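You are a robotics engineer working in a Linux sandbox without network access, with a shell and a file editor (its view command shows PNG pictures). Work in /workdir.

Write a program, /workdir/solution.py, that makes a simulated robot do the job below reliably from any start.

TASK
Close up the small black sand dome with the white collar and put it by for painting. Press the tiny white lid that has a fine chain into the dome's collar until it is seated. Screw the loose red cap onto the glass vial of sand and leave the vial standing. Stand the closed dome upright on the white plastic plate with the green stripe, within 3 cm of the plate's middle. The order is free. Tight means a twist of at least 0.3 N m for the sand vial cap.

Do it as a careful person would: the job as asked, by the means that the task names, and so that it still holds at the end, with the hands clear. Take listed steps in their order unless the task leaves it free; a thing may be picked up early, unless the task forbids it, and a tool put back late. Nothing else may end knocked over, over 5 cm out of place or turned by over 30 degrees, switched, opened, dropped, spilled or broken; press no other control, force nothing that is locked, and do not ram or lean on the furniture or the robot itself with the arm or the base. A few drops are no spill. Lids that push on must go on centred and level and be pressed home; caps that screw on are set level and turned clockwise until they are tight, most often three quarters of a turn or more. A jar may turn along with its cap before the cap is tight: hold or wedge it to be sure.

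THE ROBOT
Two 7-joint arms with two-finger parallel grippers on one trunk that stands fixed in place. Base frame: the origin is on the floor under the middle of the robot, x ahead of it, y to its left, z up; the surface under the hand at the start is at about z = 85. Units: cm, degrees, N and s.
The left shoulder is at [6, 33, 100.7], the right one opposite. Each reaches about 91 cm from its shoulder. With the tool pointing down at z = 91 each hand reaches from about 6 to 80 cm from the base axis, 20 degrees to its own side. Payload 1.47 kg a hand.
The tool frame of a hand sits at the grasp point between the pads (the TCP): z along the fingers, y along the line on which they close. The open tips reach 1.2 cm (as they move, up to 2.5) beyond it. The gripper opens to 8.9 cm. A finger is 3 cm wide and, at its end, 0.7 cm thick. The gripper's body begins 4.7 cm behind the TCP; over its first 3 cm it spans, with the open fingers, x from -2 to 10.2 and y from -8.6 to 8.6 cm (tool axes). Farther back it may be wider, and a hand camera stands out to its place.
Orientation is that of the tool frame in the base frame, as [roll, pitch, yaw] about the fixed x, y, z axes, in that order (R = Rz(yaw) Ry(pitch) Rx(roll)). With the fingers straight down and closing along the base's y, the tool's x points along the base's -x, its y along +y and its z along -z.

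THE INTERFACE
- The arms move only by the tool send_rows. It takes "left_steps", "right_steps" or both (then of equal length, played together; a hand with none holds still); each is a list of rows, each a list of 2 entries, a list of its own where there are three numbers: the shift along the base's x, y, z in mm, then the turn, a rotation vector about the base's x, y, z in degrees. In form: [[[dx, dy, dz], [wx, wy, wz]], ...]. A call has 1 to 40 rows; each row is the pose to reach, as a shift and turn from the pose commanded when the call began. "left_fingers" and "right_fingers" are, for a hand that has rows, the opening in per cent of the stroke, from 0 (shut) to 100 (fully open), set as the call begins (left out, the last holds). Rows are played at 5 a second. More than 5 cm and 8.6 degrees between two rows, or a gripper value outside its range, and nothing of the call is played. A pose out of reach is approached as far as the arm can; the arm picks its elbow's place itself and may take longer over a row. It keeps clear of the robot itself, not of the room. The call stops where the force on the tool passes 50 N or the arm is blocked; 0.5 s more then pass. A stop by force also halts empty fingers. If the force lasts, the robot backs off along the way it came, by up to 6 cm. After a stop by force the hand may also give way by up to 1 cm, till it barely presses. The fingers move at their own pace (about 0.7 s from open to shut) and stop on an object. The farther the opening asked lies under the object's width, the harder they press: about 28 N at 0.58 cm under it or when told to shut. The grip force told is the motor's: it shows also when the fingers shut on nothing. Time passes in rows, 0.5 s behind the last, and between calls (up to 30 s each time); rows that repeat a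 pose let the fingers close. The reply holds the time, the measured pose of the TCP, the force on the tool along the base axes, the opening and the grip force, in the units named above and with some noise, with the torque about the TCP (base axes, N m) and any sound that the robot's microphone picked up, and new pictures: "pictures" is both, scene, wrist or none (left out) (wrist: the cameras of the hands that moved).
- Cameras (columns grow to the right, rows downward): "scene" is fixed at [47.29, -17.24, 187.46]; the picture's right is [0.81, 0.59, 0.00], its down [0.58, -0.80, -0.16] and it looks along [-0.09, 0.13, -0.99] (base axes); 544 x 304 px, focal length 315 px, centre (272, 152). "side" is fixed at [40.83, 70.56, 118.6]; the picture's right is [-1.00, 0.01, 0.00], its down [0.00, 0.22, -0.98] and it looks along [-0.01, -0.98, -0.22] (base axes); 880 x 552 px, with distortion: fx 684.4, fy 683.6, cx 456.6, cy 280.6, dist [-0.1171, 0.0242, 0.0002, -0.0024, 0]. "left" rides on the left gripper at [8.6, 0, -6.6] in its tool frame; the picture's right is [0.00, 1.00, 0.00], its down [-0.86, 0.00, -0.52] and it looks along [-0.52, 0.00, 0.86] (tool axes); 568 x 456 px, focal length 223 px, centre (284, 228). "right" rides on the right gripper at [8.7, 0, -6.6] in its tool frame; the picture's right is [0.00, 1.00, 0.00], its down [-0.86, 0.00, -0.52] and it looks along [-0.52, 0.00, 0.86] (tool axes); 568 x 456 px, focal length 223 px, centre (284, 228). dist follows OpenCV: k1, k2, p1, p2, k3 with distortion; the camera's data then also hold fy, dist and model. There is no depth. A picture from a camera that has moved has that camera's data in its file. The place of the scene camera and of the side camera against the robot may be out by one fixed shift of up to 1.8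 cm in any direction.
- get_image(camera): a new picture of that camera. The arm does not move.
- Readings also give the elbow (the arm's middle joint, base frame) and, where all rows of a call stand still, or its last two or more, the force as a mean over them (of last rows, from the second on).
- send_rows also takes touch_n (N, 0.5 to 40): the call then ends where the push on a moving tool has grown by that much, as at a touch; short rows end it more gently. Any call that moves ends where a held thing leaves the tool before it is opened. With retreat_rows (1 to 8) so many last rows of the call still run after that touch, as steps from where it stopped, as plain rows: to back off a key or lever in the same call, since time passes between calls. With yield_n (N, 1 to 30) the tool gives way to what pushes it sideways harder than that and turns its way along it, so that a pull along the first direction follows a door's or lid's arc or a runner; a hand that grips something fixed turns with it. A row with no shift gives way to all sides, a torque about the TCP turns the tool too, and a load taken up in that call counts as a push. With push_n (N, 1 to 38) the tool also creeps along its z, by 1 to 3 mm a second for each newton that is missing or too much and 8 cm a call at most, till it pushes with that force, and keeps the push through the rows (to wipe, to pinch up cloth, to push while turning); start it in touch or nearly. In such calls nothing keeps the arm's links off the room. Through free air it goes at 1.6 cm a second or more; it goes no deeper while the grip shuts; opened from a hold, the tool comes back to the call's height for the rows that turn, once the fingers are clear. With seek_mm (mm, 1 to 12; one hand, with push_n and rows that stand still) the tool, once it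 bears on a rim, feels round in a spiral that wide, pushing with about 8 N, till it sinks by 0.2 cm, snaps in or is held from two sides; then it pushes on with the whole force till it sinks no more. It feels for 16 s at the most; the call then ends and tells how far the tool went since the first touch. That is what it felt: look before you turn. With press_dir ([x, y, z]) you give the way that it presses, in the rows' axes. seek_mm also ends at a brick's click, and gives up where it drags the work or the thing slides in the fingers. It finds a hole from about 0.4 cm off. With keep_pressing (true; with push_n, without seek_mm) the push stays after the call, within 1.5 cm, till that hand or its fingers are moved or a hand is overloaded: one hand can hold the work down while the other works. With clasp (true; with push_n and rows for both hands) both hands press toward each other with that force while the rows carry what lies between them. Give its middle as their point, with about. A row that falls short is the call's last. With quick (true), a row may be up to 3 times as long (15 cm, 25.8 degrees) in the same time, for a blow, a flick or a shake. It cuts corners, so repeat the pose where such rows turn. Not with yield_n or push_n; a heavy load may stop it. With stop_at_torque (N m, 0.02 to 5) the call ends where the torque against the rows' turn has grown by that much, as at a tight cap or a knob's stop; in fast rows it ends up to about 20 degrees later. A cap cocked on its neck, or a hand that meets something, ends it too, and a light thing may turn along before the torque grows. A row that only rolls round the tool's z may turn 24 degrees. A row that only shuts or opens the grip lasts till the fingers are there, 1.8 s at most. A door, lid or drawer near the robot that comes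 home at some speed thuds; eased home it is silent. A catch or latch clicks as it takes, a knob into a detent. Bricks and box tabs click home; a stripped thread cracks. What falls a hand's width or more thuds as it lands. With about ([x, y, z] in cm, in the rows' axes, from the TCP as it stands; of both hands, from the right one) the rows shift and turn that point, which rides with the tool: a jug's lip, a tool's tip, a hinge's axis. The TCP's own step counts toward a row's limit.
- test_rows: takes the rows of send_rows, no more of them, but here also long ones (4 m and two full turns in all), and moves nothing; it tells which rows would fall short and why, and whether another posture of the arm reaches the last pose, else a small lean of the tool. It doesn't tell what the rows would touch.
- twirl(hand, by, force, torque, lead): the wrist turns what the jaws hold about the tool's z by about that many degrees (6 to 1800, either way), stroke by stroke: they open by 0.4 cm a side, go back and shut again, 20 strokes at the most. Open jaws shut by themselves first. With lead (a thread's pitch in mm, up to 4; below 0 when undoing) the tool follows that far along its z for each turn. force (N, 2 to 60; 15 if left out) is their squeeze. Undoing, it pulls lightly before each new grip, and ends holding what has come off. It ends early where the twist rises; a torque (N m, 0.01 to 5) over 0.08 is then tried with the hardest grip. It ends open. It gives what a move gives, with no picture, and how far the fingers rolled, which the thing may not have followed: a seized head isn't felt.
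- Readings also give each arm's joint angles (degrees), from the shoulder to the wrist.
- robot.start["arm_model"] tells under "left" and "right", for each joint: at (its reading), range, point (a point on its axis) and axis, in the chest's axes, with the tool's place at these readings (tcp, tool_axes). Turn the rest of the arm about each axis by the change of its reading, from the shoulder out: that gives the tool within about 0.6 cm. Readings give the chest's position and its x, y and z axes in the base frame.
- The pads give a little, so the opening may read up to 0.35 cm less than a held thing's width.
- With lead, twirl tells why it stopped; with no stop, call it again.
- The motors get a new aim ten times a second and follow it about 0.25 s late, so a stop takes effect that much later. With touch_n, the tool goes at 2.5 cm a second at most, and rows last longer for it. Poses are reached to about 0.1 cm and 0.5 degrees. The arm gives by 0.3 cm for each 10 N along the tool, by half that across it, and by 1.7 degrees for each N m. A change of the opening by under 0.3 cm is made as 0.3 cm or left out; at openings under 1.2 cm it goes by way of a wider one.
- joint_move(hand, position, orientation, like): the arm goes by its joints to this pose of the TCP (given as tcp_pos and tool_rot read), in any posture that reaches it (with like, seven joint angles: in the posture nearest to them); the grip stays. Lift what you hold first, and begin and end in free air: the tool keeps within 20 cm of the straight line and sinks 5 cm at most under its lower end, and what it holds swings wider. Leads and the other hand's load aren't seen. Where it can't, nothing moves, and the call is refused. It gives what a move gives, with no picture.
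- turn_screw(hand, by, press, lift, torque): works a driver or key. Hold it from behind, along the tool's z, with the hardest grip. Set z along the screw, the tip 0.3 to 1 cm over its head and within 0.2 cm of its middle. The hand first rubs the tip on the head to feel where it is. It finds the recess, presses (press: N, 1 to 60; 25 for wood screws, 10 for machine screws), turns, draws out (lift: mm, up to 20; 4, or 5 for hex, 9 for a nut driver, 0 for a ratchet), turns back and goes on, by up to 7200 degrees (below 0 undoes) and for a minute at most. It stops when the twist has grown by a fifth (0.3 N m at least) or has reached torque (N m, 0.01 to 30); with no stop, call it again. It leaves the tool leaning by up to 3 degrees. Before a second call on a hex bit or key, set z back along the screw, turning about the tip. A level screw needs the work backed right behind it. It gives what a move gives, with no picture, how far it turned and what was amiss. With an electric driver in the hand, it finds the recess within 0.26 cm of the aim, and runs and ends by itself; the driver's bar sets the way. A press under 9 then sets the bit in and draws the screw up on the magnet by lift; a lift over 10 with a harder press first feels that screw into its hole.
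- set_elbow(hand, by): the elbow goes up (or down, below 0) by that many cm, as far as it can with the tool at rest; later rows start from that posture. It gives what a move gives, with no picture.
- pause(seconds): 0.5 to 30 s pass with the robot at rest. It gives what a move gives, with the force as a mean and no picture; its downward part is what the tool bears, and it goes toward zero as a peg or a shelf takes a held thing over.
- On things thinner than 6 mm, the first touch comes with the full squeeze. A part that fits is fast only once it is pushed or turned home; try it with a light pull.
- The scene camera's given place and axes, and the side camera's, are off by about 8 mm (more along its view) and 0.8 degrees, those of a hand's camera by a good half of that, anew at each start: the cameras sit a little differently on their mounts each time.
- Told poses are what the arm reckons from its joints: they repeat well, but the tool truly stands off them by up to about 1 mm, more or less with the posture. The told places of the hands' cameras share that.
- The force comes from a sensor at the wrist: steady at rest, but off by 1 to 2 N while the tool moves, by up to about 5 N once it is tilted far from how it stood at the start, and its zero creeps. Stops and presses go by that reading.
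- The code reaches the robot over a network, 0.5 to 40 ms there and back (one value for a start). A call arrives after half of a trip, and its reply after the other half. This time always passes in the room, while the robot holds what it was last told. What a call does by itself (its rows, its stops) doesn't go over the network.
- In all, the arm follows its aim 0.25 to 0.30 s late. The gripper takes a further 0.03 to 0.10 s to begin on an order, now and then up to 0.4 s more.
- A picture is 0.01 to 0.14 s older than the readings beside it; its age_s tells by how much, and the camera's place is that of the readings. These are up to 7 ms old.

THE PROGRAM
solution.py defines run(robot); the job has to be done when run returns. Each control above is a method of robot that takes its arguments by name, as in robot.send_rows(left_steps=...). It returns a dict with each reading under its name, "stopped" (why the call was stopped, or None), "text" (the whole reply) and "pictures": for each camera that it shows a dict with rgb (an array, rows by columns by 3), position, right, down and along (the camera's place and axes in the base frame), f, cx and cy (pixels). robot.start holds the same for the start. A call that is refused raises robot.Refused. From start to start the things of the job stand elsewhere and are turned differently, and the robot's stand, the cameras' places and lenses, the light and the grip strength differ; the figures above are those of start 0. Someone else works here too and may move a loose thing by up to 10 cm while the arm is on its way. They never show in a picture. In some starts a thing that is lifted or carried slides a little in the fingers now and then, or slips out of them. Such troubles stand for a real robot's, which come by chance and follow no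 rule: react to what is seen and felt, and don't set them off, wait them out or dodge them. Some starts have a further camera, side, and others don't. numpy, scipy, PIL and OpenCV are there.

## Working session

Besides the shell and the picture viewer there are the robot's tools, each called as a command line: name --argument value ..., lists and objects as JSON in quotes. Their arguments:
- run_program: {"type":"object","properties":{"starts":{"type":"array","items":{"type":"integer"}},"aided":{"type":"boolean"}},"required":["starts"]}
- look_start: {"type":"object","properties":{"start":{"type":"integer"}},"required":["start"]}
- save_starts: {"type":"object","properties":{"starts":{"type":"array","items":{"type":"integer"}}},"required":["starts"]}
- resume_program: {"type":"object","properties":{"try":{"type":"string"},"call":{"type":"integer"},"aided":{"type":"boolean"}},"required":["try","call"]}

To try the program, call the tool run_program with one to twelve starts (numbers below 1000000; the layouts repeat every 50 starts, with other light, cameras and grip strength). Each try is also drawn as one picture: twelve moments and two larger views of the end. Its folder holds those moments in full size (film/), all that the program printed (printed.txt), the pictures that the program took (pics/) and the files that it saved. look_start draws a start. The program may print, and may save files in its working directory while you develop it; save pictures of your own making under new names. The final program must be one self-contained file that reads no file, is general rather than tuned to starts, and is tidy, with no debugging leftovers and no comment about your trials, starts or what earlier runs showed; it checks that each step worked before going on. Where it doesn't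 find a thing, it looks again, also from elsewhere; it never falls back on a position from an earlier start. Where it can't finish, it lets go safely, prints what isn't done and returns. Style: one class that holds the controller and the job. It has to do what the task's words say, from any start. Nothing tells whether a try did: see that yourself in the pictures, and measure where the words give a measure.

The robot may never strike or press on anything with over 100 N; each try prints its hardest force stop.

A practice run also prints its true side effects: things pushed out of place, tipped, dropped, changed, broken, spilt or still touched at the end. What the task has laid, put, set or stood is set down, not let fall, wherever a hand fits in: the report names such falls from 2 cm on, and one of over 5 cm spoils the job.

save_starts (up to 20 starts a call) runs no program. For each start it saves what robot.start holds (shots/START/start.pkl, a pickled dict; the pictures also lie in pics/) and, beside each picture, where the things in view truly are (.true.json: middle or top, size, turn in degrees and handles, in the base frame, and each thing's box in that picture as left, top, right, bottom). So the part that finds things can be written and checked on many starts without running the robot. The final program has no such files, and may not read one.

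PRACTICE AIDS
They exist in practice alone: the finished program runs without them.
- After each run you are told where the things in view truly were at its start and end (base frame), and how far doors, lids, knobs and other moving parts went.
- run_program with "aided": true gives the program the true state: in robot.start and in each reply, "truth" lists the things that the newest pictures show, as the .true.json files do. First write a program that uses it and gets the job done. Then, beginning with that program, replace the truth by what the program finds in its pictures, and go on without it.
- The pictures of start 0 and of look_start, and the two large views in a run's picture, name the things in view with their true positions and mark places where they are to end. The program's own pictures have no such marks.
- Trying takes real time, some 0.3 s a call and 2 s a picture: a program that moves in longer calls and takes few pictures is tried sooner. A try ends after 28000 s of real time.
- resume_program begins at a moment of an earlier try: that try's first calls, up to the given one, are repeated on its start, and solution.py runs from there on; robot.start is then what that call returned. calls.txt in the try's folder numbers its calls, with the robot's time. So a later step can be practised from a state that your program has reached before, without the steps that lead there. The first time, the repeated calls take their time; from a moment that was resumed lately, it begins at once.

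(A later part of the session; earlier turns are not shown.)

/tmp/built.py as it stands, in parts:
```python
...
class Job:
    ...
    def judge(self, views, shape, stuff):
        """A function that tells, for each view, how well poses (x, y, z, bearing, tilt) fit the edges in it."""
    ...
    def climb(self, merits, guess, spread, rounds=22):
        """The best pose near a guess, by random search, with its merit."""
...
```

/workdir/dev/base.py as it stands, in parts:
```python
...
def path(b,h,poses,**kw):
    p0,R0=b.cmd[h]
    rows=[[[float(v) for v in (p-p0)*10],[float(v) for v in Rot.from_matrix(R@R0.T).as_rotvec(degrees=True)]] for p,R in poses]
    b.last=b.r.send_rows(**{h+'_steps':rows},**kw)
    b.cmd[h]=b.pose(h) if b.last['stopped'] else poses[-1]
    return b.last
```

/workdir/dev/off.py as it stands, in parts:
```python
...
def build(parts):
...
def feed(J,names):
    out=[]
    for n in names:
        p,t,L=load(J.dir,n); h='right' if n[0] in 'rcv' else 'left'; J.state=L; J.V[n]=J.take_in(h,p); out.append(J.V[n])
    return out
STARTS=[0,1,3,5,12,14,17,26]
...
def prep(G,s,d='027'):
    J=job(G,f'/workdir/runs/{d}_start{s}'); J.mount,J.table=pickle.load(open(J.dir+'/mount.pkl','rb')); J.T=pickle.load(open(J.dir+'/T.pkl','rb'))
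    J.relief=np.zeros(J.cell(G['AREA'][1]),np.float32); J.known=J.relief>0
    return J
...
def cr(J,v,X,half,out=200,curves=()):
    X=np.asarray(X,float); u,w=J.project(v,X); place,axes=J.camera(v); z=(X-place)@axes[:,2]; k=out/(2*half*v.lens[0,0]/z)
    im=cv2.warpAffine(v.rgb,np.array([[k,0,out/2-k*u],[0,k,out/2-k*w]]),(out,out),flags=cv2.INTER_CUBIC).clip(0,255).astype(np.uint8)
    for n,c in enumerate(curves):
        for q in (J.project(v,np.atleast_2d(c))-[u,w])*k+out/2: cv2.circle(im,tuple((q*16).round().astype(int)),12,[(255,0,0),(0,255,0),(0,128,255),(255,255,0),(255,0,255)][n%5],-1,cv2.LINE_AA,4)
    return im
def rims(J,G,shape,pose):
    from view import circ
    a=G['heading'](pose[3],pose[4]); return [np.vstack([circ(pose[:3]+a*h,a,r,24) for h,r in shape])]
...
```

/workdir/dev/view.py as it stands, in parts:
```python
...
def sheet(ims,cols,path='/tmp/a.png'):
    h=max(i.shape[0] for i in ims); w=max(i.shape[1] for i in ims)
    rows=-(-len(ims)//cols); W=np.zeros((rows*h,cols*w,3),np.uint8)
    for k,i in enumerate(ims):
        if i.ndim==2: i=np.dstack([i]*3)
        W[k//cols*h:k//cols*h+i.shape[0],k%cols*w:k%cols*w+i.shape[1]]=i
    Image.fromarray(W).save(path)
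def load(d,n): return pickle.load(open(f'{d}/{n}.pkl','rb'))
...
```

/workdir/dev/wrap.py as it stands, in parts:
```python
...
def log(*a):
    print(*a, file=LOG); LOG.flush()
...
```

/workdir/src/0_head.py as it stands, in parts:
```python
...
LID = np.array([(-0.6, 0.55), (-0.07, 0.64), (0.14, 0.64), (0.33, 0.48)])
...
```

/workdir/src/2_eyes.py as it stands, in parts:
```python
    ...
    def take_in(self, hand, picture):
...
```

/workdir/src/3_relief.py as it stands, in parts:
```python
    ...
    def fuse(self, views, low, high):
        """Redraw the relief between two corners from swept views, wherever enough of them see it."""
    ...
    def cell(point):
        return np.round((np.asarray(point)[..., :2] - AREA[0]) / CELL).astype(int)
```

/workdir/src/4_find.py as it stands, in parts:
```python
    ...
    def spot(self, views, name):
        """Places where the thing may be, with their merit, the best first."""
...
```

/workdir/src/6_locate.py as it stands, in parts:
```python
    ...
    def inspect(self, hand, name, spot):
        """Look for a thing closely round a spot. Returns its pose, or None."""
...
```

run_program --starts '[0,3,5,14]' --aided true

```text
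start 0: the program ran to its end; ended at 134 s after 69 calls; force stops 0; side effects: sand dome/cap is still touched; picture: runs/029_start0/film.png
truly, at the start (base frame, cm): sand dome middle [36.9, 5.0, 87.2], turned -89.0 degrees; sand vial middle [33.6, -18.5, 88.3], turned 174.0 degrees; styrene plate middle [45.9, -35.5, 85.2], turned 99.0 degrees; sand vial cap middle [51.0, -23.0, 85.5], turned -90.0 degrees; brass wire offcut middle [56.0, -3.5, 85.2], turned -88.0 degrees; fine paint brush middle [59.9, -27.3, 85.3], turned 82.0 degrees; pin vice middle [56.7, -15.3, 85.4], turned 84.0 degrees; soft dusting brush middle [64.5, -29.0, 85.5], turned 96.0 degrees; sanding block middle [61.0, -45.0, 86.5], turned -82.0 degrees; engine black jar lid middle [70.0, -18.0, 88.8], turned -90.0 degrees; ruled memo pad middle [64.7, 13.5, 85.2], turned -128.0 degrees
truly, at the end (base frame, cm): sand dome middle [36.9, 5.0, 87.2], turned -89.0 degrees; sand vial middle [33.6, -18.5, 88.3], turned 174.0 degrees; styrene plate middle [45.9, -35.5, 85.2], turned 99.0 degrees; chained dome lid middle [36.8, 5.5, 93.5], turned 70.0 degrees; lid chain toggle middle [37.0, 5.7, 90.6], turned to 55.9 degrees (shut 0.0, open 110.0); brass wire offcut middle [56.0, -3.5, 85.2], turned -88.0 degrees; pin vice middle [56.7, -15.3, 85.4], turned 84.0 degrees; ruled memo pad middle [64.7, 13.5, 85.2], turned -128.0 degrees; sand vial cap middle [51.0, -23.0, 85.5], turned -90.0 degrees; steam dome middle [69.4, 10.6, 89.4], turned -124.0 degrees; red marking pen middle [63.7, 22.6, 85.3], turned 136.0 degrees; needle file middle [56.7, 33.5, 85.1], turned -86.0 degrees; small parts bag middle [67.4, 21.4, 85.2]; glue cap middle [72.2, 18.7, 92.0], turned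 -78.0 degrees; glue bottle middle [72.2, 18.7, 89.1], turned -78.0 degrees; sanding block middle [61.0, -45.0, 86.5], turned -82.0 degrees
truly, parts that move: lid chain toggle turns from 0 (shut) to 110 (open) degrees: -9.2 at the start, -10.2 to 65.5 on the way, 55.9 at the end; parts box lid turns from 0 (shut) to 105 (open) degrees: -0 at the start, -0 to -0 on the way, -0 at the end; smokebox door turns from 0 (shut) to 100 (open) degrees: 0 at the start, 0 to 0 on the way, 0 at the end; locomotive bell turns from 0 (shut) to 50 (open) degrees: 0 at the start, 0 to 0 on the way, 0 at the end; leading wheels turns from 0 (shut) to 360 (open) degrees: -0 at the start, -0 to -0 on the way, -0 at the end

start 3: the program ran to its end; ended at 102 s after 45 calls; force stops 0; side effects: none; picture: runs/029_start3/film.png
truly, at the start (base frame, cm): sand dome middle [52.6, 8.5, 87.2], turned 170.0 degrees; sand vial middle [38.4, 4.2, 88.3], turned 139.0 degrees; styrene plate middle [40.7, -6.3, 85.2], turned 110.0 degrees; brass wire offcut middle [61.0, 6.5, 85.2], turned -88.0 degrees; sand vial cap middle [56.0, -13.0, 85.5], turned -90.0 degrees; pin vice middle [61.7, -5.3, 85.4], turned 84.0 degrees; ruled memo pad middle [69.7, 23.5, 85.2], turned -128.0 degrees; fine paint brush middle [65.0, -17.3, 85.3], turned 82.0 degrees; steam dome middle [74.4, 20.6, 89.4], turned -124.0 degrees
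truly, at the end (base frame, cm): sand dome middle [52.6, 8.5, 87.2], turned 170.0 degrees; sand vial middle [38.4, 4.2, 88.3], turned 139.0 degrees; styrene plate middle [40.7, -6.3, 85.2], turned 110.0 degrees; glue cap middle [77.2, 28.7, 92.0], turned -78.0 degrees; glue bottle middle [77.2, 28.7, 89.1], turned -78.0 degrees; chained dome lid middle [73.6, 26.3, 86.0], turned 19.0 degrees; steam dome middle [74.4, 20.6, 89.4], turned -124.0 degrees; lid chain toggle middle [71.9, 25.5, 85.6], turned to -9.2 degrees (shut 0.0, open 110.0); cement brush cap middle [80.6, 23.7, 88.3], turned -94.0 degrees; small parts bag middle [72.4, 31.4, 85.2]; talc pot cap middle [83.8, 31.6, 93.6], turned -75.0 degrees; red marking pen middle [68.7, 32.6, 85.3], turned 136.0 degrees; ruled memo pad middle [69.7, 23.5, 85.2], turned -128.0 degrees; talc pot middle [83.8, 31.6, 91.8], turned -75.0 degrees; mould rubber block middle [82.3, 36.2, 91.1], turned -64.0 degrees; cement bottle middle [80.6, 23.7, 86.9], turned -94.0 degrees
truly, parts that move: lid chain toggle turns from 0 (shut) to 110 (open) degrees: -9.2 at the start, -9.2 to -9.2 on the way, -9.2 at the end; locomotive bell turns from 0 (shut) to 50 (open) degrees: 0 at the start, 0 to 0 on the way, 0 at the end; smokebox door turns from 0 (shut) to 100 (open) degrees: 0 at the start, 0 to 0 on the way, 0 at the end; parts box lid turns from 0 (shut) to 105 (open) degrees: -0 at the start, -0 to -0 on the way, -0 at the end
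 line 400, in travel
    self.move(hand, ends[1], angles, gap, step=step)
    ~~~~~~~~~^^^^^^^^^^^^^^^^^^^^^^^^^^^^^^^^^^^^^^^
  File "solution.py", line 713, in move
    try: r = _move(self, hand, *a, **k); return r
             ~~~~~^^^^^^^^^^^^^^^^^^^^^
  File "solution.py", line 129, in move
    raise self.Setback(f"the {hand} hand fell short")
<run_path>.Job.Setback: the left hand fell short

start 5: the program ran to its end; ended at 99 s after 41 calls; force stops 0; side effects: none; picture: runs/029_start5/film.png
truly, at the start (base frame, cm): sand dome middle [57.2, -5.8, 87.2], turned 63.0 degrees; sand vial middle [51.2, -13.2, 88.3], turned -29.0 degrees; styrene plate middle [44.3, -27.5, 85.2], turned -175.0 degrees; sand vial cap middle [56.0, -23.0, 85.5], turned -90.0 degrees; pin vice middle [61.7, -15.3, 85.4], turned 84.0 degrees; fine paint brush middle [64.9, -27.4, 85.3], turned 82.0 degrees
truly, at the end (base frame, cm): sand dome middle [57.2, -5.8, 87.2], turned 63.0 degrees; sand vial middle [51.2, -13.2, 88.3], turned -29.0 degrees; styrene plate middle [44.3, -27.5, 85.2], turned -175.0 degrees; glue cap middle [77.2, 18.7, 92.0], turned -78.0 degrees; glue bottle middle [77.2, 18.7, 89.1], turned -78.0 degrees; chained dome lid middle [73.6, 16.3, 86.0], turned 19.0 degrees; steam dome middle [74.4, 10.6, 89.4], turned -124.0 degrees; lid chain toggle middle [71.9, 15.4, 85.6], turned to -9.2 degrees (shut 0.0, open 110.0); small parts bag middle [72.4, 21.4, 85.2]; red marking pen middle [68.7, 22.6, 85.3], turned 136.0 degrees; cement brush cap middle [80.6, 13.7, 88.3], turned -94.0 degrees; talc pot cap middle [83.8, 21.6, 93.6], turned -75.0 degrees; ruled memo pad middle [69.7, 13.5, 85.2], turned -128.0 degrees;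 talc pot middle [83.8, 21.6, 91.8], turned -75.0 degrees; mould rubber block middle [82.4, 26.2, 91.1], turned -64.0 degrees; cement bottle middle [80.6, 13.7, 86.9], turned -94.0 degrees
truly, parts that move: lid chain toggle turns from 0 (shut) to 110 (open) degrees: -9.2 at the start, -9.2 to -9.2 on the way, -9.2 at the end; smokebox door turns from 0 (shut) to 100 (open) degrees: 0 at the start, 0 to 0 on the way, 0 at the end; leading wheels turns from 0 (shut) to 360 (open) degrees: -0 at the start, -0 to -0 on the way, -0 at the end; parts box lid turns from 0 (shut) to 105 (open) degrees: -0 at the start, -0 to -0 on the way, -0 at the end
 line 400, in travel
    self.move(hand, ends[1], angles, gap, step=step)
    ~~~~~~~~~^^^^^^^^^^^^^^^^^^^^^^^^^^^^^^^^^^^^^^^
  File "solution.py", line 713, in move
    try: r = _move(self, hand, *a, **k); return r
             ~~~~~^^^^^^^^^^^^^^^^^^^^^
  File "solution.py", line 129, in move
    raise self.Setback(f"the {hand} hand fell short")
<run_path>.Job.Setback: the left hand fell short

start 14: the program ran to its end; ended at 138 s after 69 calls; force stops 0; side effects: sand dome/cap is still touched; picture: runs/029_start14/film.png
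truly, at the start (base frame, cm): sand dome middle [31.0, 1.3, 87.2], turned -70.0 degrees; sand vial middle [34.0, -19.1, 88.3], turned 54.0 degrees; styrene plate middle [36.2, -12.1, 85.2], turned -3.0 degrees; sand vial cap middle [46.0, -23.0, 85.5], turned -90.0 degrees; brass wire offcut middle [51.0, -3.5, 85.2], turned -88.0 degrees; pin vice middle [51.7, -15.3, 85.4], turned 84.0 degrees; fine paint brush middle [54.9, -27.3, 85.3], turned 82.0 degrees; soft dusting brush middle [59.5, -29.0, 85.5], turned 96.0 degrees; ruled memo pad middle [59.7, 13.5, 85.2], turned -128.0 degrees; steam dome middle [64.4, 10.6, 89.4], turned -124.0 degrees; engine black jar lid middle [65.0, -18.0, 88.8], turned -90.0 degrees; lid chain toggle middle [61.9, 15.4, 85.6], turned to -9.2 degrees (shut 0.0, open 110.0); sanding block middle [56.0, -45.0, 86.5], turned -82.0 degrees; red marking pen middle [58.7, 22.6, 85.3], turned 136.0 degrees; chained dome lid middle [63.6, 16.3, 86.0], turned 19.0 degrees; engine black paint jar middle [65.0, -18.0, 87.0], turned -90.0 degrees
truly, at the end (base frame, cm): sand dome middle [31.0, 1.3, 87.2], turned -70.0 degrees; sand vial middle [34.0, -19.1, 88.3], turned 54.0 degrees; styrene plate middle [36.2, -12.1, 85.2], turned -3.0 degrees; chained dome lid middle [31.0, 1.2, 93.5], turned 73.0 degrees; lid chain toggle middle [31.1, 1.4, 90.6], turned to -34.9 degrees (shut 0.0, open 110.0); brass wire offcut middle [51.0, -3.5, 85.2], turned -88.0 degrees; pin vice middle [51.7, -15.3, 85.4], turned 84.0 degrees; sand vial cap middle [46.0, -23.0, 85.5], turned -90.0 degrees; ruled memo pad middle [59.7, 13.5, 85.2], turned -128.0 degrees; steam dome middle [64.4, 10.6, 89.4], turned -124.0 degrees; sanding block middle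 [56.0, -45.0, 86.5], turned -82.0 degrees; red marking pen middle [58.7, 22.6, 85.3], turned 136.0 degrees; fine paint brush middle [54.9, -27.3, 85.3], turned 82.0 degrees; engine black jar lid middle [65.0, -18.0, 88.8], turned -90.0 degrees; engine black paint jar middle [65.0, -18.0, 87.0], turned -90.0 degrees; small parts bag middle [62.4, 21.4, 85.2]
truly, parts that move: lid chain toggle turns from 0 (shut) to 110 (open) degrees: -9.2 at the start, -34.9 to 19 on the way, -34.9 at the end; parts box lid turns from 0 (shut) to 105 (open) degrees: -0 at the start, -0 to -0 on the way, -0 at the end; smokebox door turns from 0 (shut) to 100 (open) degrees: 0 at the start, 0 to 0 on the way, 0 at the end; leading wheels turns from 0 (shut) to 360 (open) degrees: -0 at the start, -0 to -0 on the way, -0 at the end; first driving wheels turns from 0 (shut) to 360 (open) degrees: -0 at the start, -0 to -0 on the way, -0 at the end
```

```bash
cd /workdir/runs; ls 029_start0 | head -50 | tr '\n' ' '; SHOW=1; grep -v '^ *mv' 029_start0/log.txt | cut -c1-170 | sed 's/\[dome.*//;s/\[vial.*//' | head -70; tail -22 029_start0/log.txt | cut -c1-330; grep -B6 -m1 '!' 029_start3/log.txt | cut -c1-200
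```

```text
calls.txt film film.png log.txt pics printed.txt solution.py state.pkl v10.pkl v12.pkl v16.pkl v18.pkl v20.pkl v22.pkl v24.pkl v27.pkl v29.pkl v33.pkl v35.pkl v37.pkl v39.pkl v4.pkl v41.pkl v44.pkl v46.pkl v48.pkl v50.pkl v52.pkl v57.pkl v6.pkl v60.pkl v64.pkl v69.pkl v8.pkl >take_stock() #0 t=0
  >survey(left) #0 t=0
    look l v4 [ 46.  24. 109.  10.   0.   0.] 
    look l v6 [ 62.  26. 109.  70. -25.   0.] 
    look l v8 [ 60.  10. 109.  30.  10.   0.] 
    look l v10 [ 52.  16. 109. 150. -10.   0.] 
    look l v12 [ 44.   2. 109. 100. -25.   0.] 
    <calibrate((<v4>,<v6>,<v8>,<v10>,<v12>)) = None (0.5s)
  >survey(right) #12 t=18
    look r v16 [ 46. -24. 109. -10.   0.   0.] 
    look r v18 [ 62. -26. 109. -70. -25.   0.] 
    look r v20 [ 60. -10. 109. -30.  10.   0.] 
    look r v22 [  52.  -16.  109. -150.  -10.    0.] 
    look r v24 [  44.   -2.  109. -100.  -25.    0.] 
    <calibrate((<v16>,<v18>,<v20>,<v22>,<v24>)) = None (0.5s)
  <spot((<v4>,<v6>,<v8>,<v10>,<v12>..),dome) = ((0.95,[37.   5.2]),(0.37,[ 27.4 -26.8]),(0.27,[26.8 25.2]),(0.25,[ 30.2 -34.4]),(0.24,[83.4 18.4])..) (0.1s)
  <spot((<v4>,<v6>,<v8>,<v10>,<v12>..),vial) = ((0.57,[ 34.  -18.2]),(0.43,[71.2 21.4]),(0.40,[ 65. -45.]),(0.39,[73.  31.4]),(0.39,[ 64.6 -43. ])..) (0.5s)
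  <spot((<v4>,<v6>,<v8>,<v10>,<v12>..),cap) = ((0.84,[ 51. -23.])) (0.1s)
  <spot((<v4>,<v6>,<v8>,<v10>,<v12>..),plate) = ((0.88,[ 46.  -35.2])) (0.3s)
>locate(left,dome) #24 t=49
  >inspect(left,dome,[37.   5.2]) #25 t=68
    look l v27 [38.9  7.5 97.  50.   0.   0. ] 
    look l v29 [ 35.1   7.5  97.  130.    0.    0. ] 
    look l v33 [ 34.4   3.7  97.  210.    0.    0. ] 
    <calibrate((<v27>,<v29>,<v33>)) = None (0.2s)
    <spot((<v27>,<v29>,<v33>),dome) = ((0.83,[37.   5.2]),(0.35,[23.8 24.2]),(0.27,[23.  15.6]),(0.20,[26.2 22.6]),(0.19,[26.4 19.2])..) (0.1s)
    <fit((<v27>,<v29>,<v33>),dome,[37.   5.2]) = ([36.88  5.02 89.36  0.    0.  ],0.70) (0.1s)
  <inspect = [36.88  5.02 89.36  0.    0.  ] (0.4s)
<locate = [36.88  5.02 89.36  0.    0.  ] (0.6s)
>locate(left,lid) #33 t=78
  <spot((<v4>,<v6>,<v8>,<v10>,<v12>..),lid) = ((0.94,[68.6 16.4]),(0.80,[ 62.2 -54. ]),(0.78,[72.6 44. ]),(0.66,[85.2  4. ]),(0.65,[82.   6.4])..) (0.2s)
  >inspect(left,lid,[68.6 16.4]) #33 t=78
    look l v35 [ 66.9  13.9  97.  235.    0.    0. ] 
    look l v37 [ 65.6  16.9  97.  170.    0.    0. ] 
    look l v39 [ 67.8  19.3  97.  105.    0.    0. ] 
    look l v41 [69.9 18.5 97.  40.   0.   0. ] 
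    <calibrate((<v35>,<v37>,<v39>,<v41>)) = None (0.3s)
    <spot((<v35>,<v37>,<v39>,<v41>),lid) = ((0.90,[68.6 16.4]),(0.48,[69.8 45.2]),(0.42,[59.4 48.6]),(0.38,[58.  44.2]),(0.34,[63.2 37.4])..) (0.1s)
    <fit((<v35>,<v37>,<v39>,<v41>),lid,[68.6 16.4]) = ([68.44 16.4  86.59 86.06 76.  ],0.30) (0.9s)
  <inspect = [68.44 16.4  86.59 86.06 76.  ] (8.1s)
<locate = [68.44 16.4  86.59 86.06 76.  ] (8.4s)
>pick_lid([68.44 16.4  86.59 86.06 76.  ]) #41 t=89
  >lid_grasps([68.44 16.4  86.59 86.06 76.  ],(-0.95,0,2.08)) #41 t=89
  <lid_grasps = lid_grasps (0.0s)
  <choose(left,2.00,lid_grasps) = ([68.1  17.75 88.4 ],[104. -62.   0.],40.27) (0.0s)
  look l v44 [ 68.1  17.8  92.4 104.  -62.    0. ] 
  look l v46 [ 68.1  17.8  88.8 104.  -62.    0. ] 
  look l v48 [ 68.1  17.8  88.1 104.  -62.    0. ] 
  look l v50 [ 68.1  17.8  88.1 104.  -62.    0. ] 
<pick_lid = ([-0.69  0.    1.87],[-0.22 -0.3  -0.93]) (0.2s)
look l v52 [ 68.1  17.8  92.6 104.  -62.    0. ] 
look l v57 [ 35.1   9.7  96.6 104.   12.6 -17.8] 
look l v60 [ 35.9   6.8  96.6 104.   12.6 -17.8] 
look l v64 [ 36.1   5.6  95.3 104.   12.6 -17.8] 
look l v69 [ 36.6   3.9  95.3 104.   12.6 -17.8] 
  mv l #49 [68.14, 17.69, 88.06] [104. -62.   0.] F [1.6, 0.4, 2.7] Tz -0.23 g 1.4 17.6  [-59  86  82 102 -33  37 -66]
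  look l v50 [ 68.1  17.8  88.1 104.  -62.    0. ] [dome [36.9, 5.0, 87.2] tilt=0] [vial [33.6, -18.5, 88.3] tilt=0] [plate [45.9, -35.5, 85.2] tilt=0] [lid [68.4, 16.3, 86.1] tilt=76] [toggle [66.8, 15.4, 85.6] axis=[0.27, 0.93, 0.24]]
  mv l #51 [68.12, 17.72, 92.6] [104. -62.   0.] F [1.6, 0.4, 2.4] Tz -0.24 g 1.4 18.0  [-60  82  85 102 -31  39 -64]
<pick_lid = ([-0.69  0.    1.87],[-0.22 -0.3  -0.93]) (0.2s)
look l v52 [ 68.1  17.8  92.6 104.  -62.    0. ] [dome [36.9, 5.0, 87.2] tilt=0] [vial [33.6, -18.5, 88.3] tilt=0] [plate [45.9, -35.5, 85.2] tilt=0] [lid [68.4, 16.3, 90.6] tilt=76] [toggle [68.6, 15.5, 88.2] axis=[-0.86, 0.25, -0.45]]
mv l #53 [68.1, 17.74, 97.55] [104. -62.   0.] F [1.7, 0.5, 2.3] Tz -0.25 g 1.4 18.3  [-60  78  89 101 -28  42 -61]
mv l #54 [35.15, 9.65, 97.64] [104.  13. -18.] F [-0.6, -0.1, 0.1] Tz -0.01 g 1.4 17.6  [-83  23 139 133 -37  76  -6]
mv l #55 [35.13, 9.69, 96.65] [104.  13. -18.] F [-0.5, 0.0, 0.1] Tz 0.0 g 1.4 18.0  [-82  22 138 134 -37  74  -5]
mv l #56 [35.13, 9.69, 96.66] [104.  13. -18.] F [-0.6, -0.2, 0.1] Tz 0.0 g 1.4 17.8  [-82  22 138 134 -37  74  -5]
look l v57 [ 35.1   9.7  96.6 104.   12.6 -17.8] [dome [36.9, 5.0, 87.2] tilt=0] [vial [33.6, -18.5, 88.3] tilt=0] [plate [45.9, -35.5, 85.2] tilt=0] [lid [35.4, 11.3, 94.8] tilt=3] [toggle [35.5, 11.5, 91.9] axis=[-0.75, 0.48, -0.46]] [cap [51.0, -23.0, 85.5] tilt=0]
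mv l #58 [35.9, 6.71, 96.62] [104.  13. -18.] F [-0.6, -0.1, 0.1] Tz 0.0 g 1.4 17.5  [-79  15 136 129 -34  72  -6]
mv l #59 [35.89, 6.74, 96.62] [104.  13. -18.] F [-0.6, -0.2, 0.0] Tz 0.0 g 1.4 18.1  [-79  15 136 129 -34  72  -6]
look l v60 [ 35.9   6.8  96.6 104.   12.6 -17.8] [dome [36.9, 5.0, 87.2] tilt=0] [vial [33.6, -18.5, 88.3] tilt=0] [plate [45.9, -35.5, 85.2] tilt=0] [lid [36.1, 8.4, 94.8] tilt=3] [toggle [36.3, 8.6, 91.8] axis=[-0.74, 0.49, -0.46]] [cap [51.0, -23.0, 85.5] tilt=0]
mv l #61 [36.15, 5.65, 96.29] [104.  13. -18.] F [-0.6, -0.1, 0.0] Tz -0.01 g 1.4 17.3  [-78  12 134 128 -32  71  -7]
mv l #62 [36.16, 5.63, 95.33] [104.  13. -18.] F [-0.5, -0.2, 0.2] Tz 0.01 g 1.4 17.9  [-78  12 134 128 -32  69  -7]
mv l #63 [36.16, 5.63, 95.34] [104.  13. -18.] F [-0.4, -0.3, 0.1] Tz 0.01 g 1.4 17.2  [-78  12 134 128 -32  69  -7]
look l v64 [ 36.1   5.6  95.3 104.   12.6 -17.8] [dome [36.9, 5.0, 87.2] tilt=0] [vial [33.6, -18.5, 88.3] tilt=0] [plate [45.9, -35.5, 85.2] tilt=0] [lid [36.4, 7.2, 93.5] tilt=3] [toggle [36.6, 7.4, 90.6] axis=[-0.73, 0.51, -0.44]] [cap [51.0, -23.0, 85.5] tilt=0]
mv l #65 [36.18, 5.62, 96.4] [104.  13. -18.] F [-0.4, -0.4, 0.0] Tz 0.02 g 1.4 17.7  [-77  13 134 127 -32  71  -7]
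mv l #66 [36.57, 3.81, 96.38] [104.  13. -18.] F [-0.6, -0.2, 0.1] Tz 0.0 g 1.4 17.8  [-76   8 132 124 -29  70  -9]
mv l #67 [36.52, 3.88, 95.38] [104.  13. -18.] F [-0.5, -0.5, -0.1] Tz 0.02 g 1.4 18.4  [-76   8 132 125 -29  68  -8]
mv l #68 [36.53, 3.89, 95.39] [104.  13. -18.] F [-0.6, -0.3, 0.0] Tz 0.01 g 1.4 17.1  [-76   8 132 125 -29  68  -8]
look l v69 [ 36.6   3.9  95.3 104.   12.6 -17.8] [dome [36.9, 5.0, 87.2] tilt=0] [vial [33.6, -18.5, 88.3] tilt=0] [plate [45.9, -35.5, 85.2] tilt=0] [lid [36.8, 5.5, 93.5] tilt=3] [toggle [37.0, 5.7, 90.6] axis=[-0.73, 0.54, -0.41]] [cap [51.0, -23.0, 85.5] tilt=0]
<locate = [73.58 26.55 86.14 89.19 76.  ] (8.0s)
>pick_lid([73.58 26.55 86.14 89.19 76.  ]) #44 t=93
  >lid_grasps([73.58 26.55 86.14 89.19 76.  ],(-0.95,0,2.08)) #44 t=93
  <lid_grasps = lid_grasps (0.0s)
  <choose(left,2.00,lid_grasps) = ([73.31 27.92 87.96],[101. -62.   0.],10.45) (0.0s)
  mv l #45 [72.05, 28.45, 96.94] [ 50. -10.  -0.] F [0.5, -0.3, 0.1] Tz -0.01 g 1.98 0.0  [  -5   63   30   21  -18  104 -122]
  !pick_lid Setback('the left hand fell short') #45
```

```bash
cd /workdir/dev; cat >> off.py <<'E'
import os
def allparts(): return [os.path.basename(f)[:-3] for f in sorted(glob.glob('/workdir/src/*.py'))]
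class RR:
    Refused=Exception
def rload(G,d,ns,J=None):
    V=[]
    for n in ns:
        p,T,S,h,mount,table=pickle.load(open(f'/workdir/runs/{d}/v{n}.pkl','rb'))
        if J is None:
            r=RR(); r.start=S; J=G['Job'](r)
            st=f'/workdir/runs/{d}/state.pkl'
            if os.path.exists(st):
                st=pickle.load(open(st,'rb')); J.mount,J.table,J.relief,J.places=st['mount'],st['table'],st['relief'],st['places']
            else: J.mount,J.table=mount,table
        J.state=S; v=J.take_in(h,p); v.T=T; v.n=n; v.S=S; V.append(v)
    return J,V
def vnums(d): return sorted(int(os.path.basename(f)[1:-4]) for f in glob.glob(f'/workdir/runs/{d}/v*.pkl'))
def after(d,key,n,k=0):
    "numbers of the n looks after the k-th log line holding key"
    L=open(f'/workdir/runs/{d}/log.txt').read().split('\n'); i=[j for j,l in enumerate(L) if key in l][k]
    return [int(l.split()[2][1:]) for l in L[i:] if l.strip().startswith('look ')][:n]
E
cat > t.py <<'E'
from off import *
G=build(allparts())
ims=[]
for s in (0,14):
    d=f'029_start{s}'; ns=after(d,'>inspect(left,lid',13); J,V=rload(G,d,ns)
    lid=J.places['lid']; print(lid,J.mount['left'],J.table)
    for v in V[:4]: ims.append(cr(J,v,lid[:3],1.8,190,rims(J,G,G['LID'],lid)))
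    for v in V[4:8]: ims.append(cr(J,v,lid[:3],2.5,190))
    for v in V[8:]: ims.append(cr(J,v,np.array(v.T['chained dome lid']['centre'])-[0,0,1.5],3.2,190))
    ims+= [ims[-1]*0]
sheet(ims,7)
E
python t.py
```

```text
[68.44 16.4  86.59 86.06 76.  ] [-0.03 -0.12 -0.09  0.   -0.   -0.  ] 84.98623963372965
[63.53 16.43 86.09 89.34 76.  ] [ 0.05 -0.18  0.3  -0.01 -0.    0.01] 84.97369749005077
```

View /tmp/a.png

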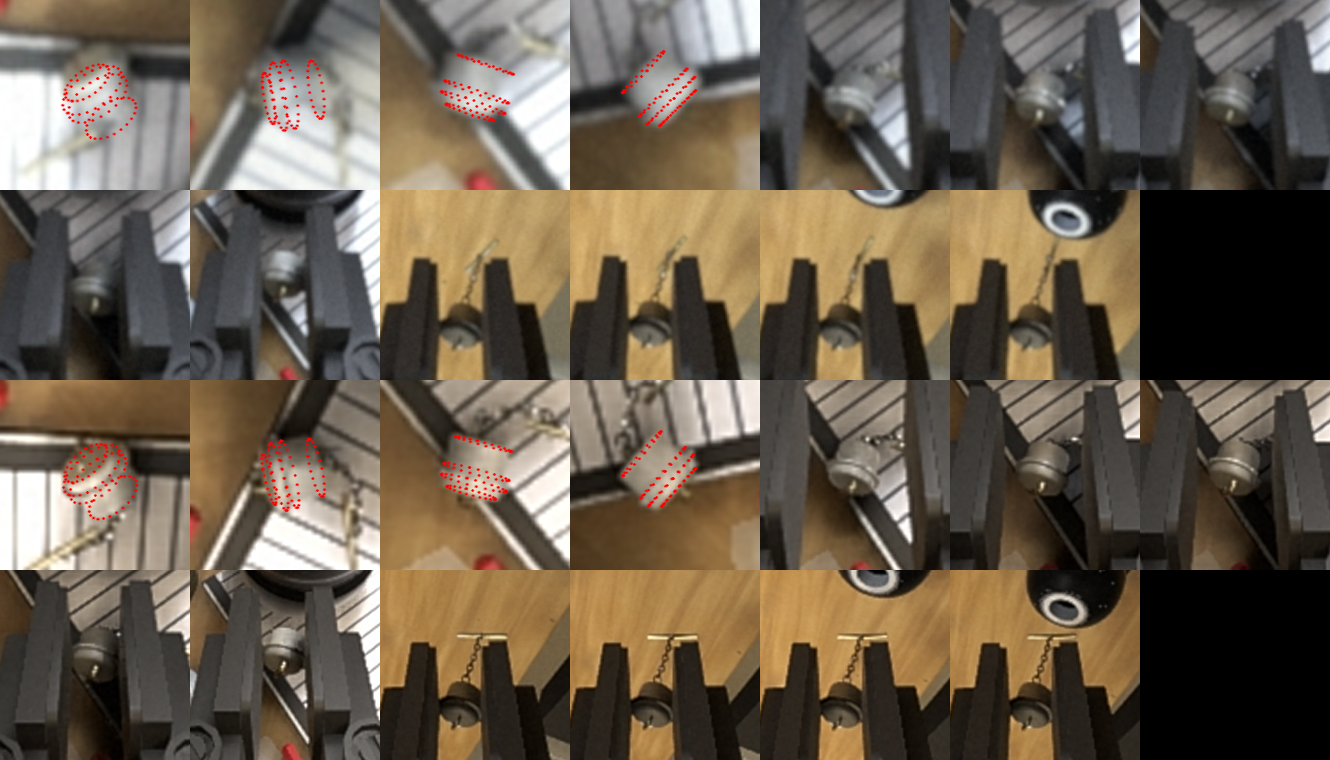

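```bash
cd /workdir/dev; cat > t.py <<'E'
from off import *
G=build(allparts())
ims=[]
for s in (0,14):
    d=f'029_start{s}'; ns=after(d,'>inspect(left,lid',13); J,V=rload(G,d,ns)
    for v in V[7:]:
        t=v.T['lid chain toggle']; print({k:x for k,x in t.items() if k not in('name','box')} if v is V[7] else [x for k,x in t.items() if k not in('name','box')])
    for v in V[9:13]: ims.append(cr(J,v,np.array(v.T['chained dome lid']['centre'])-[0,0,2],2.2,330))
print(V[-1].T['chained dome lid'])
sheet(ims,4)
E
python t.py; grep -h "toggle turns" /workdir/runs/00[4-9]*/*.txt | head -3
```

```text
{'centre': [66.8, 15.4, 85.6], 'moves': 'turns', 'axis': [0.27, 0.93, 0.24], 'pivot': [66.8, 15.3, 85.6], 'now': -10.2, 'shut_open': [0.0, 110.0]}
[[68.6, 15.5, 88.2], 'turns', [-0.86, 0.25, -0.45], [68.7, 15.4, 88.2], 56.6, [0.0, 110.0]]
[[35.5, 11.5, 91.9], 'turns', [-0.75, 0.48, -0.46], [35.6, 11.4, 91.9], 65.4, [0.0, 110.0]]
[[36.3, 8.6, 91.8], 'turns', [-0.74, 0.49, -0.46], [36.4, 8.5, 91.9], 65.1, [0.0, 110.0]]
[[36.6, 7.4, 90.6], 'turns', [-0.73, 0.51, -0.44], [36.7, 7.4, 90.6], 62.3, [0.0, 110.0]]
[[37.0, 5.7, 90.6], 'turns', [-0.73, 0.54, -0.41], [37.1, 5.7, 90.7], 55.9, [0.0, 110.0]]
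{'centre': [61.8, 15.4, 85.6], 'moves': 'turns', 'axis': [0.21, 0.9, 0.37], 'pivot': [61.8, 15.3, 85.5], 'now': -9.3, 'shut_open': [0.0, 110.0]}
[[63.7, 15.4, 88.3], 'turns', [0.68, 0.54, -0.5], [63.6, 15.3, 88.3], 19.0, [0.0, 110.0]]
[[29.3, 7.1, 91.9], 'turns', [0.81, 0.49, -0.32], [29.3, 7.0, 92.0], -17.9, [0.0, 110.0]]
[[30.2, 4.3, 91.9], 'turns', [0.82, 0.5, -0.29], [30.2, 4.2, 92.0], -24.5, [0.0, 110.0]]
[[30.6, 3.1, 90.6], 'turns', [0.82, 0.5, -0.28], [30.6, 3.1, 90.7], -30.2, [0.0, 110.0]]
[[31.1, 1.4, 90.6], 'turns', [0.82, 0.51, -0.27], [31.1, 1.4, 90.7], -34.9, [0.0, 110.0]]
{'name': 'chained dome lid', 'centre': [31.0, 1.2, 93.5], 'size': [1.4, 1.4, 1.7], 'yaw': 73.0, 'tilt': 2, 'foot_top_z': [92.6, 94.4]}
```

View /tmp/a.png

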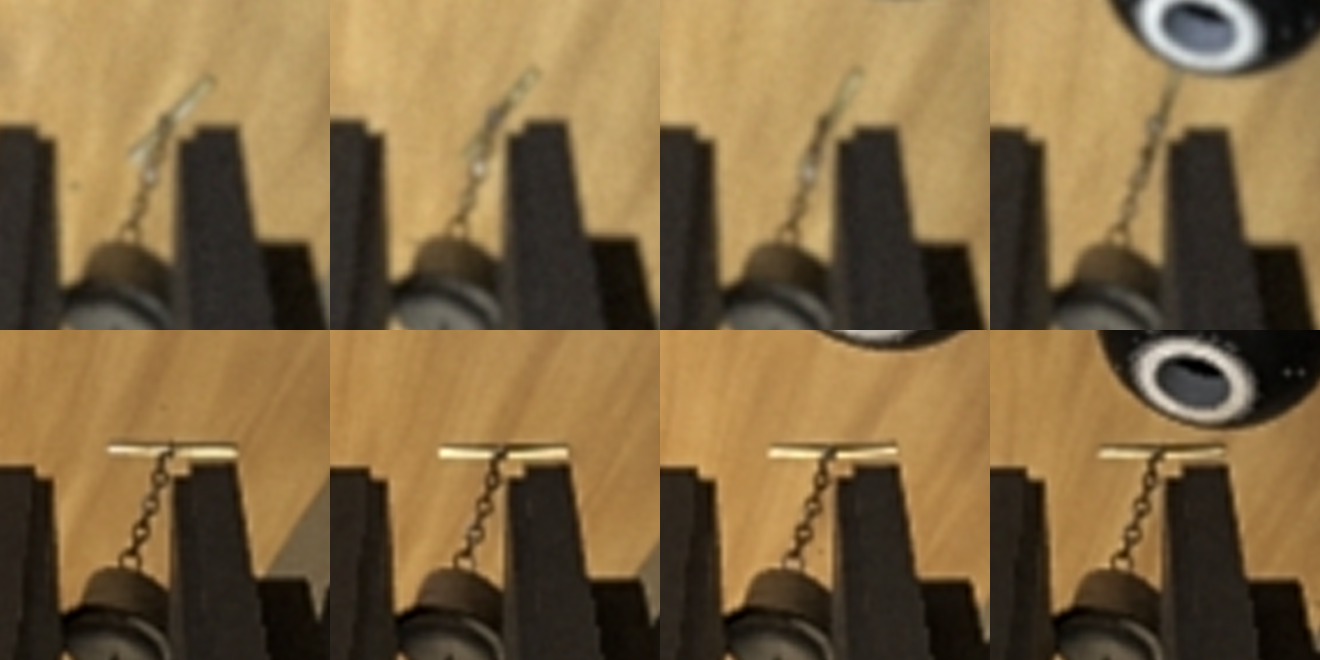

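```bash
cd /workdir/dev; cat > t.py <<'E'
from off import *
G=build(allparts()); LID=G['LID']
def cases():
    for s in STARTS:
        J=prep(G,s); H=pickle.load(open(J.dir+'/H.pkl','rb')); names=[f'lid{k}' for k in range(4)]; V=feed(J,names)
        for n,v in zip(names,V): v.heights=H[n]
        c=J.spot(V,'lid')[0][1]; J.fuse(V,c-5,c+5); yield s,J,V,c,J.T['chained dome lid'],[]
    for s in (0,3,5,14):
        d=f'029_start{s}'; J,V=rload(G,d,after(d,'>inspect(left,lid',7)); yield s,J,V[:4],J.places['lid'][:2].round(1),np.array(V[3].T['chained dome lid']['centre']),V[4:]
for s,J,V,c,T,more in cases():
    i,j=J.cell(c); top=np.median(J.relief[i-1:i+2,j-1:j+2]); o=f'{s} top {top:.2f}'
    m=J.judge(V,LID,'white')
    for z in (top-.55,):
        pr=lambda P: m(P)-0.25*(P[:,2]-J.table-z)**2
        r=[J.climb(pr,np.r_[c,J.table+z,b,76],np.array([.2,.2,.1,30,0])) for b in (0,90,180,270)]
        p,mm=max(r,key=lambda q:q[1]); o+=f' {p[:3]-T} {p[3]%360:.0f} {mm:.2f} others {[round(float(q[1]-mm),3) for q in r]}'
    print(o)
    for k in range(len(more)):
      for st in ('white',None):
        m=J.judge(more[k:k+1],LID,st); m0=J.judge(V,LID,'white')
        q,mm=J.climb(lambda P:np.vstack([m(P),m0(P).mean(0,keepdims=True)]),p,np.array([.08,.08,.08,5,0])); print('      ',k,st,q[:3]-T,q[3].round(),m(q[None]).round(2))
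E
python t.py
```

```text
0 top 1.59 [-0.1   0.23  0.09] 88 0.31 others [0.0, -0.0, -0.0, -0.038]
1 top 1.48 [-0.19  0.15  0.1 ] 89 0.36 others [-0.078, 0.0, -0.0, -0.042]
3 top 1.72 [-0.08  0.26  0.15] 90 0.45 others [-0.113, 0.0, -0.0, -0.118]
5 top 1.48 [-0.17  0.11 -0.02] 90 0.33 others [-0.041, -0.0, 0.0, -0.04]
12 top 1.53 [0.01 0.21 0.07] 89 0.39 others [-0.089, 0.0, -0.0, -0.09]
14 top 1.55 [-0.1   0.14  0.04] 93 0.38 others [-0.0, 0.0, -0.0, -0.065]
17 top 1.59 [-0.1   0.11  0.06] 87 0.35 others [0.0, -0.0, -0.0, -0.062]
26 top 1.53 [-0.12  0.05  0.08] 90 0.45 others [0.0, -0.0, -0.0, -0.092]
0 top 1.54 [-0.12  0.23  0.07] 88 0.29 others [-0.0, 0.0, -0.0, -0.035]
       0 white [-0.04  0.22  0.23] 86.0 [[0.2]]
       0 None [-0.02  0.26  0.17] 86.0 [[0.38]]
       1 white [-0.07  0.2   0.2 ] 87.0 [[0.11]]
       1 None [-0.09  0.23  0.16] 92.0 [[0.32]]
       2 white [-0.04  0.21  0.2 ] 87.0 [[0.03]]
       2 None [-0.11  0.24  0.11] 92.0 [[0.3]]
3 top 1.55 [-0.03  0.26  0.11] 89 0.47 others [0.0, -0.0, -0.0, -0.09]
5 top 1.58 [-0.12  0.09  0.1 ] 89 0.34 others [-0.047, 0.0, -0.045, -0.047]
14 top 1.71 [-0.07  0.13  0.11] 89 0.37 others [0.0, -0.0, -0.0, -0.087]
       0 white [-0.06  0.1   0.23] 88.0 [[0.24]]
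       0 None [-0.02  0.12  0.18] 89.0 [[0.47]]
       1 white [-0.06  0.11  0.19] 87.0 [[0.06]]
       1 None [-0.04  0.13  0.13] 93.0 [[0.42]]
       2 white [-0.05  0.1   0.22] 87.0 [[0.05]]
       2 None [-0.06  0.11  0.16] 94.0 [[0.4]]
```

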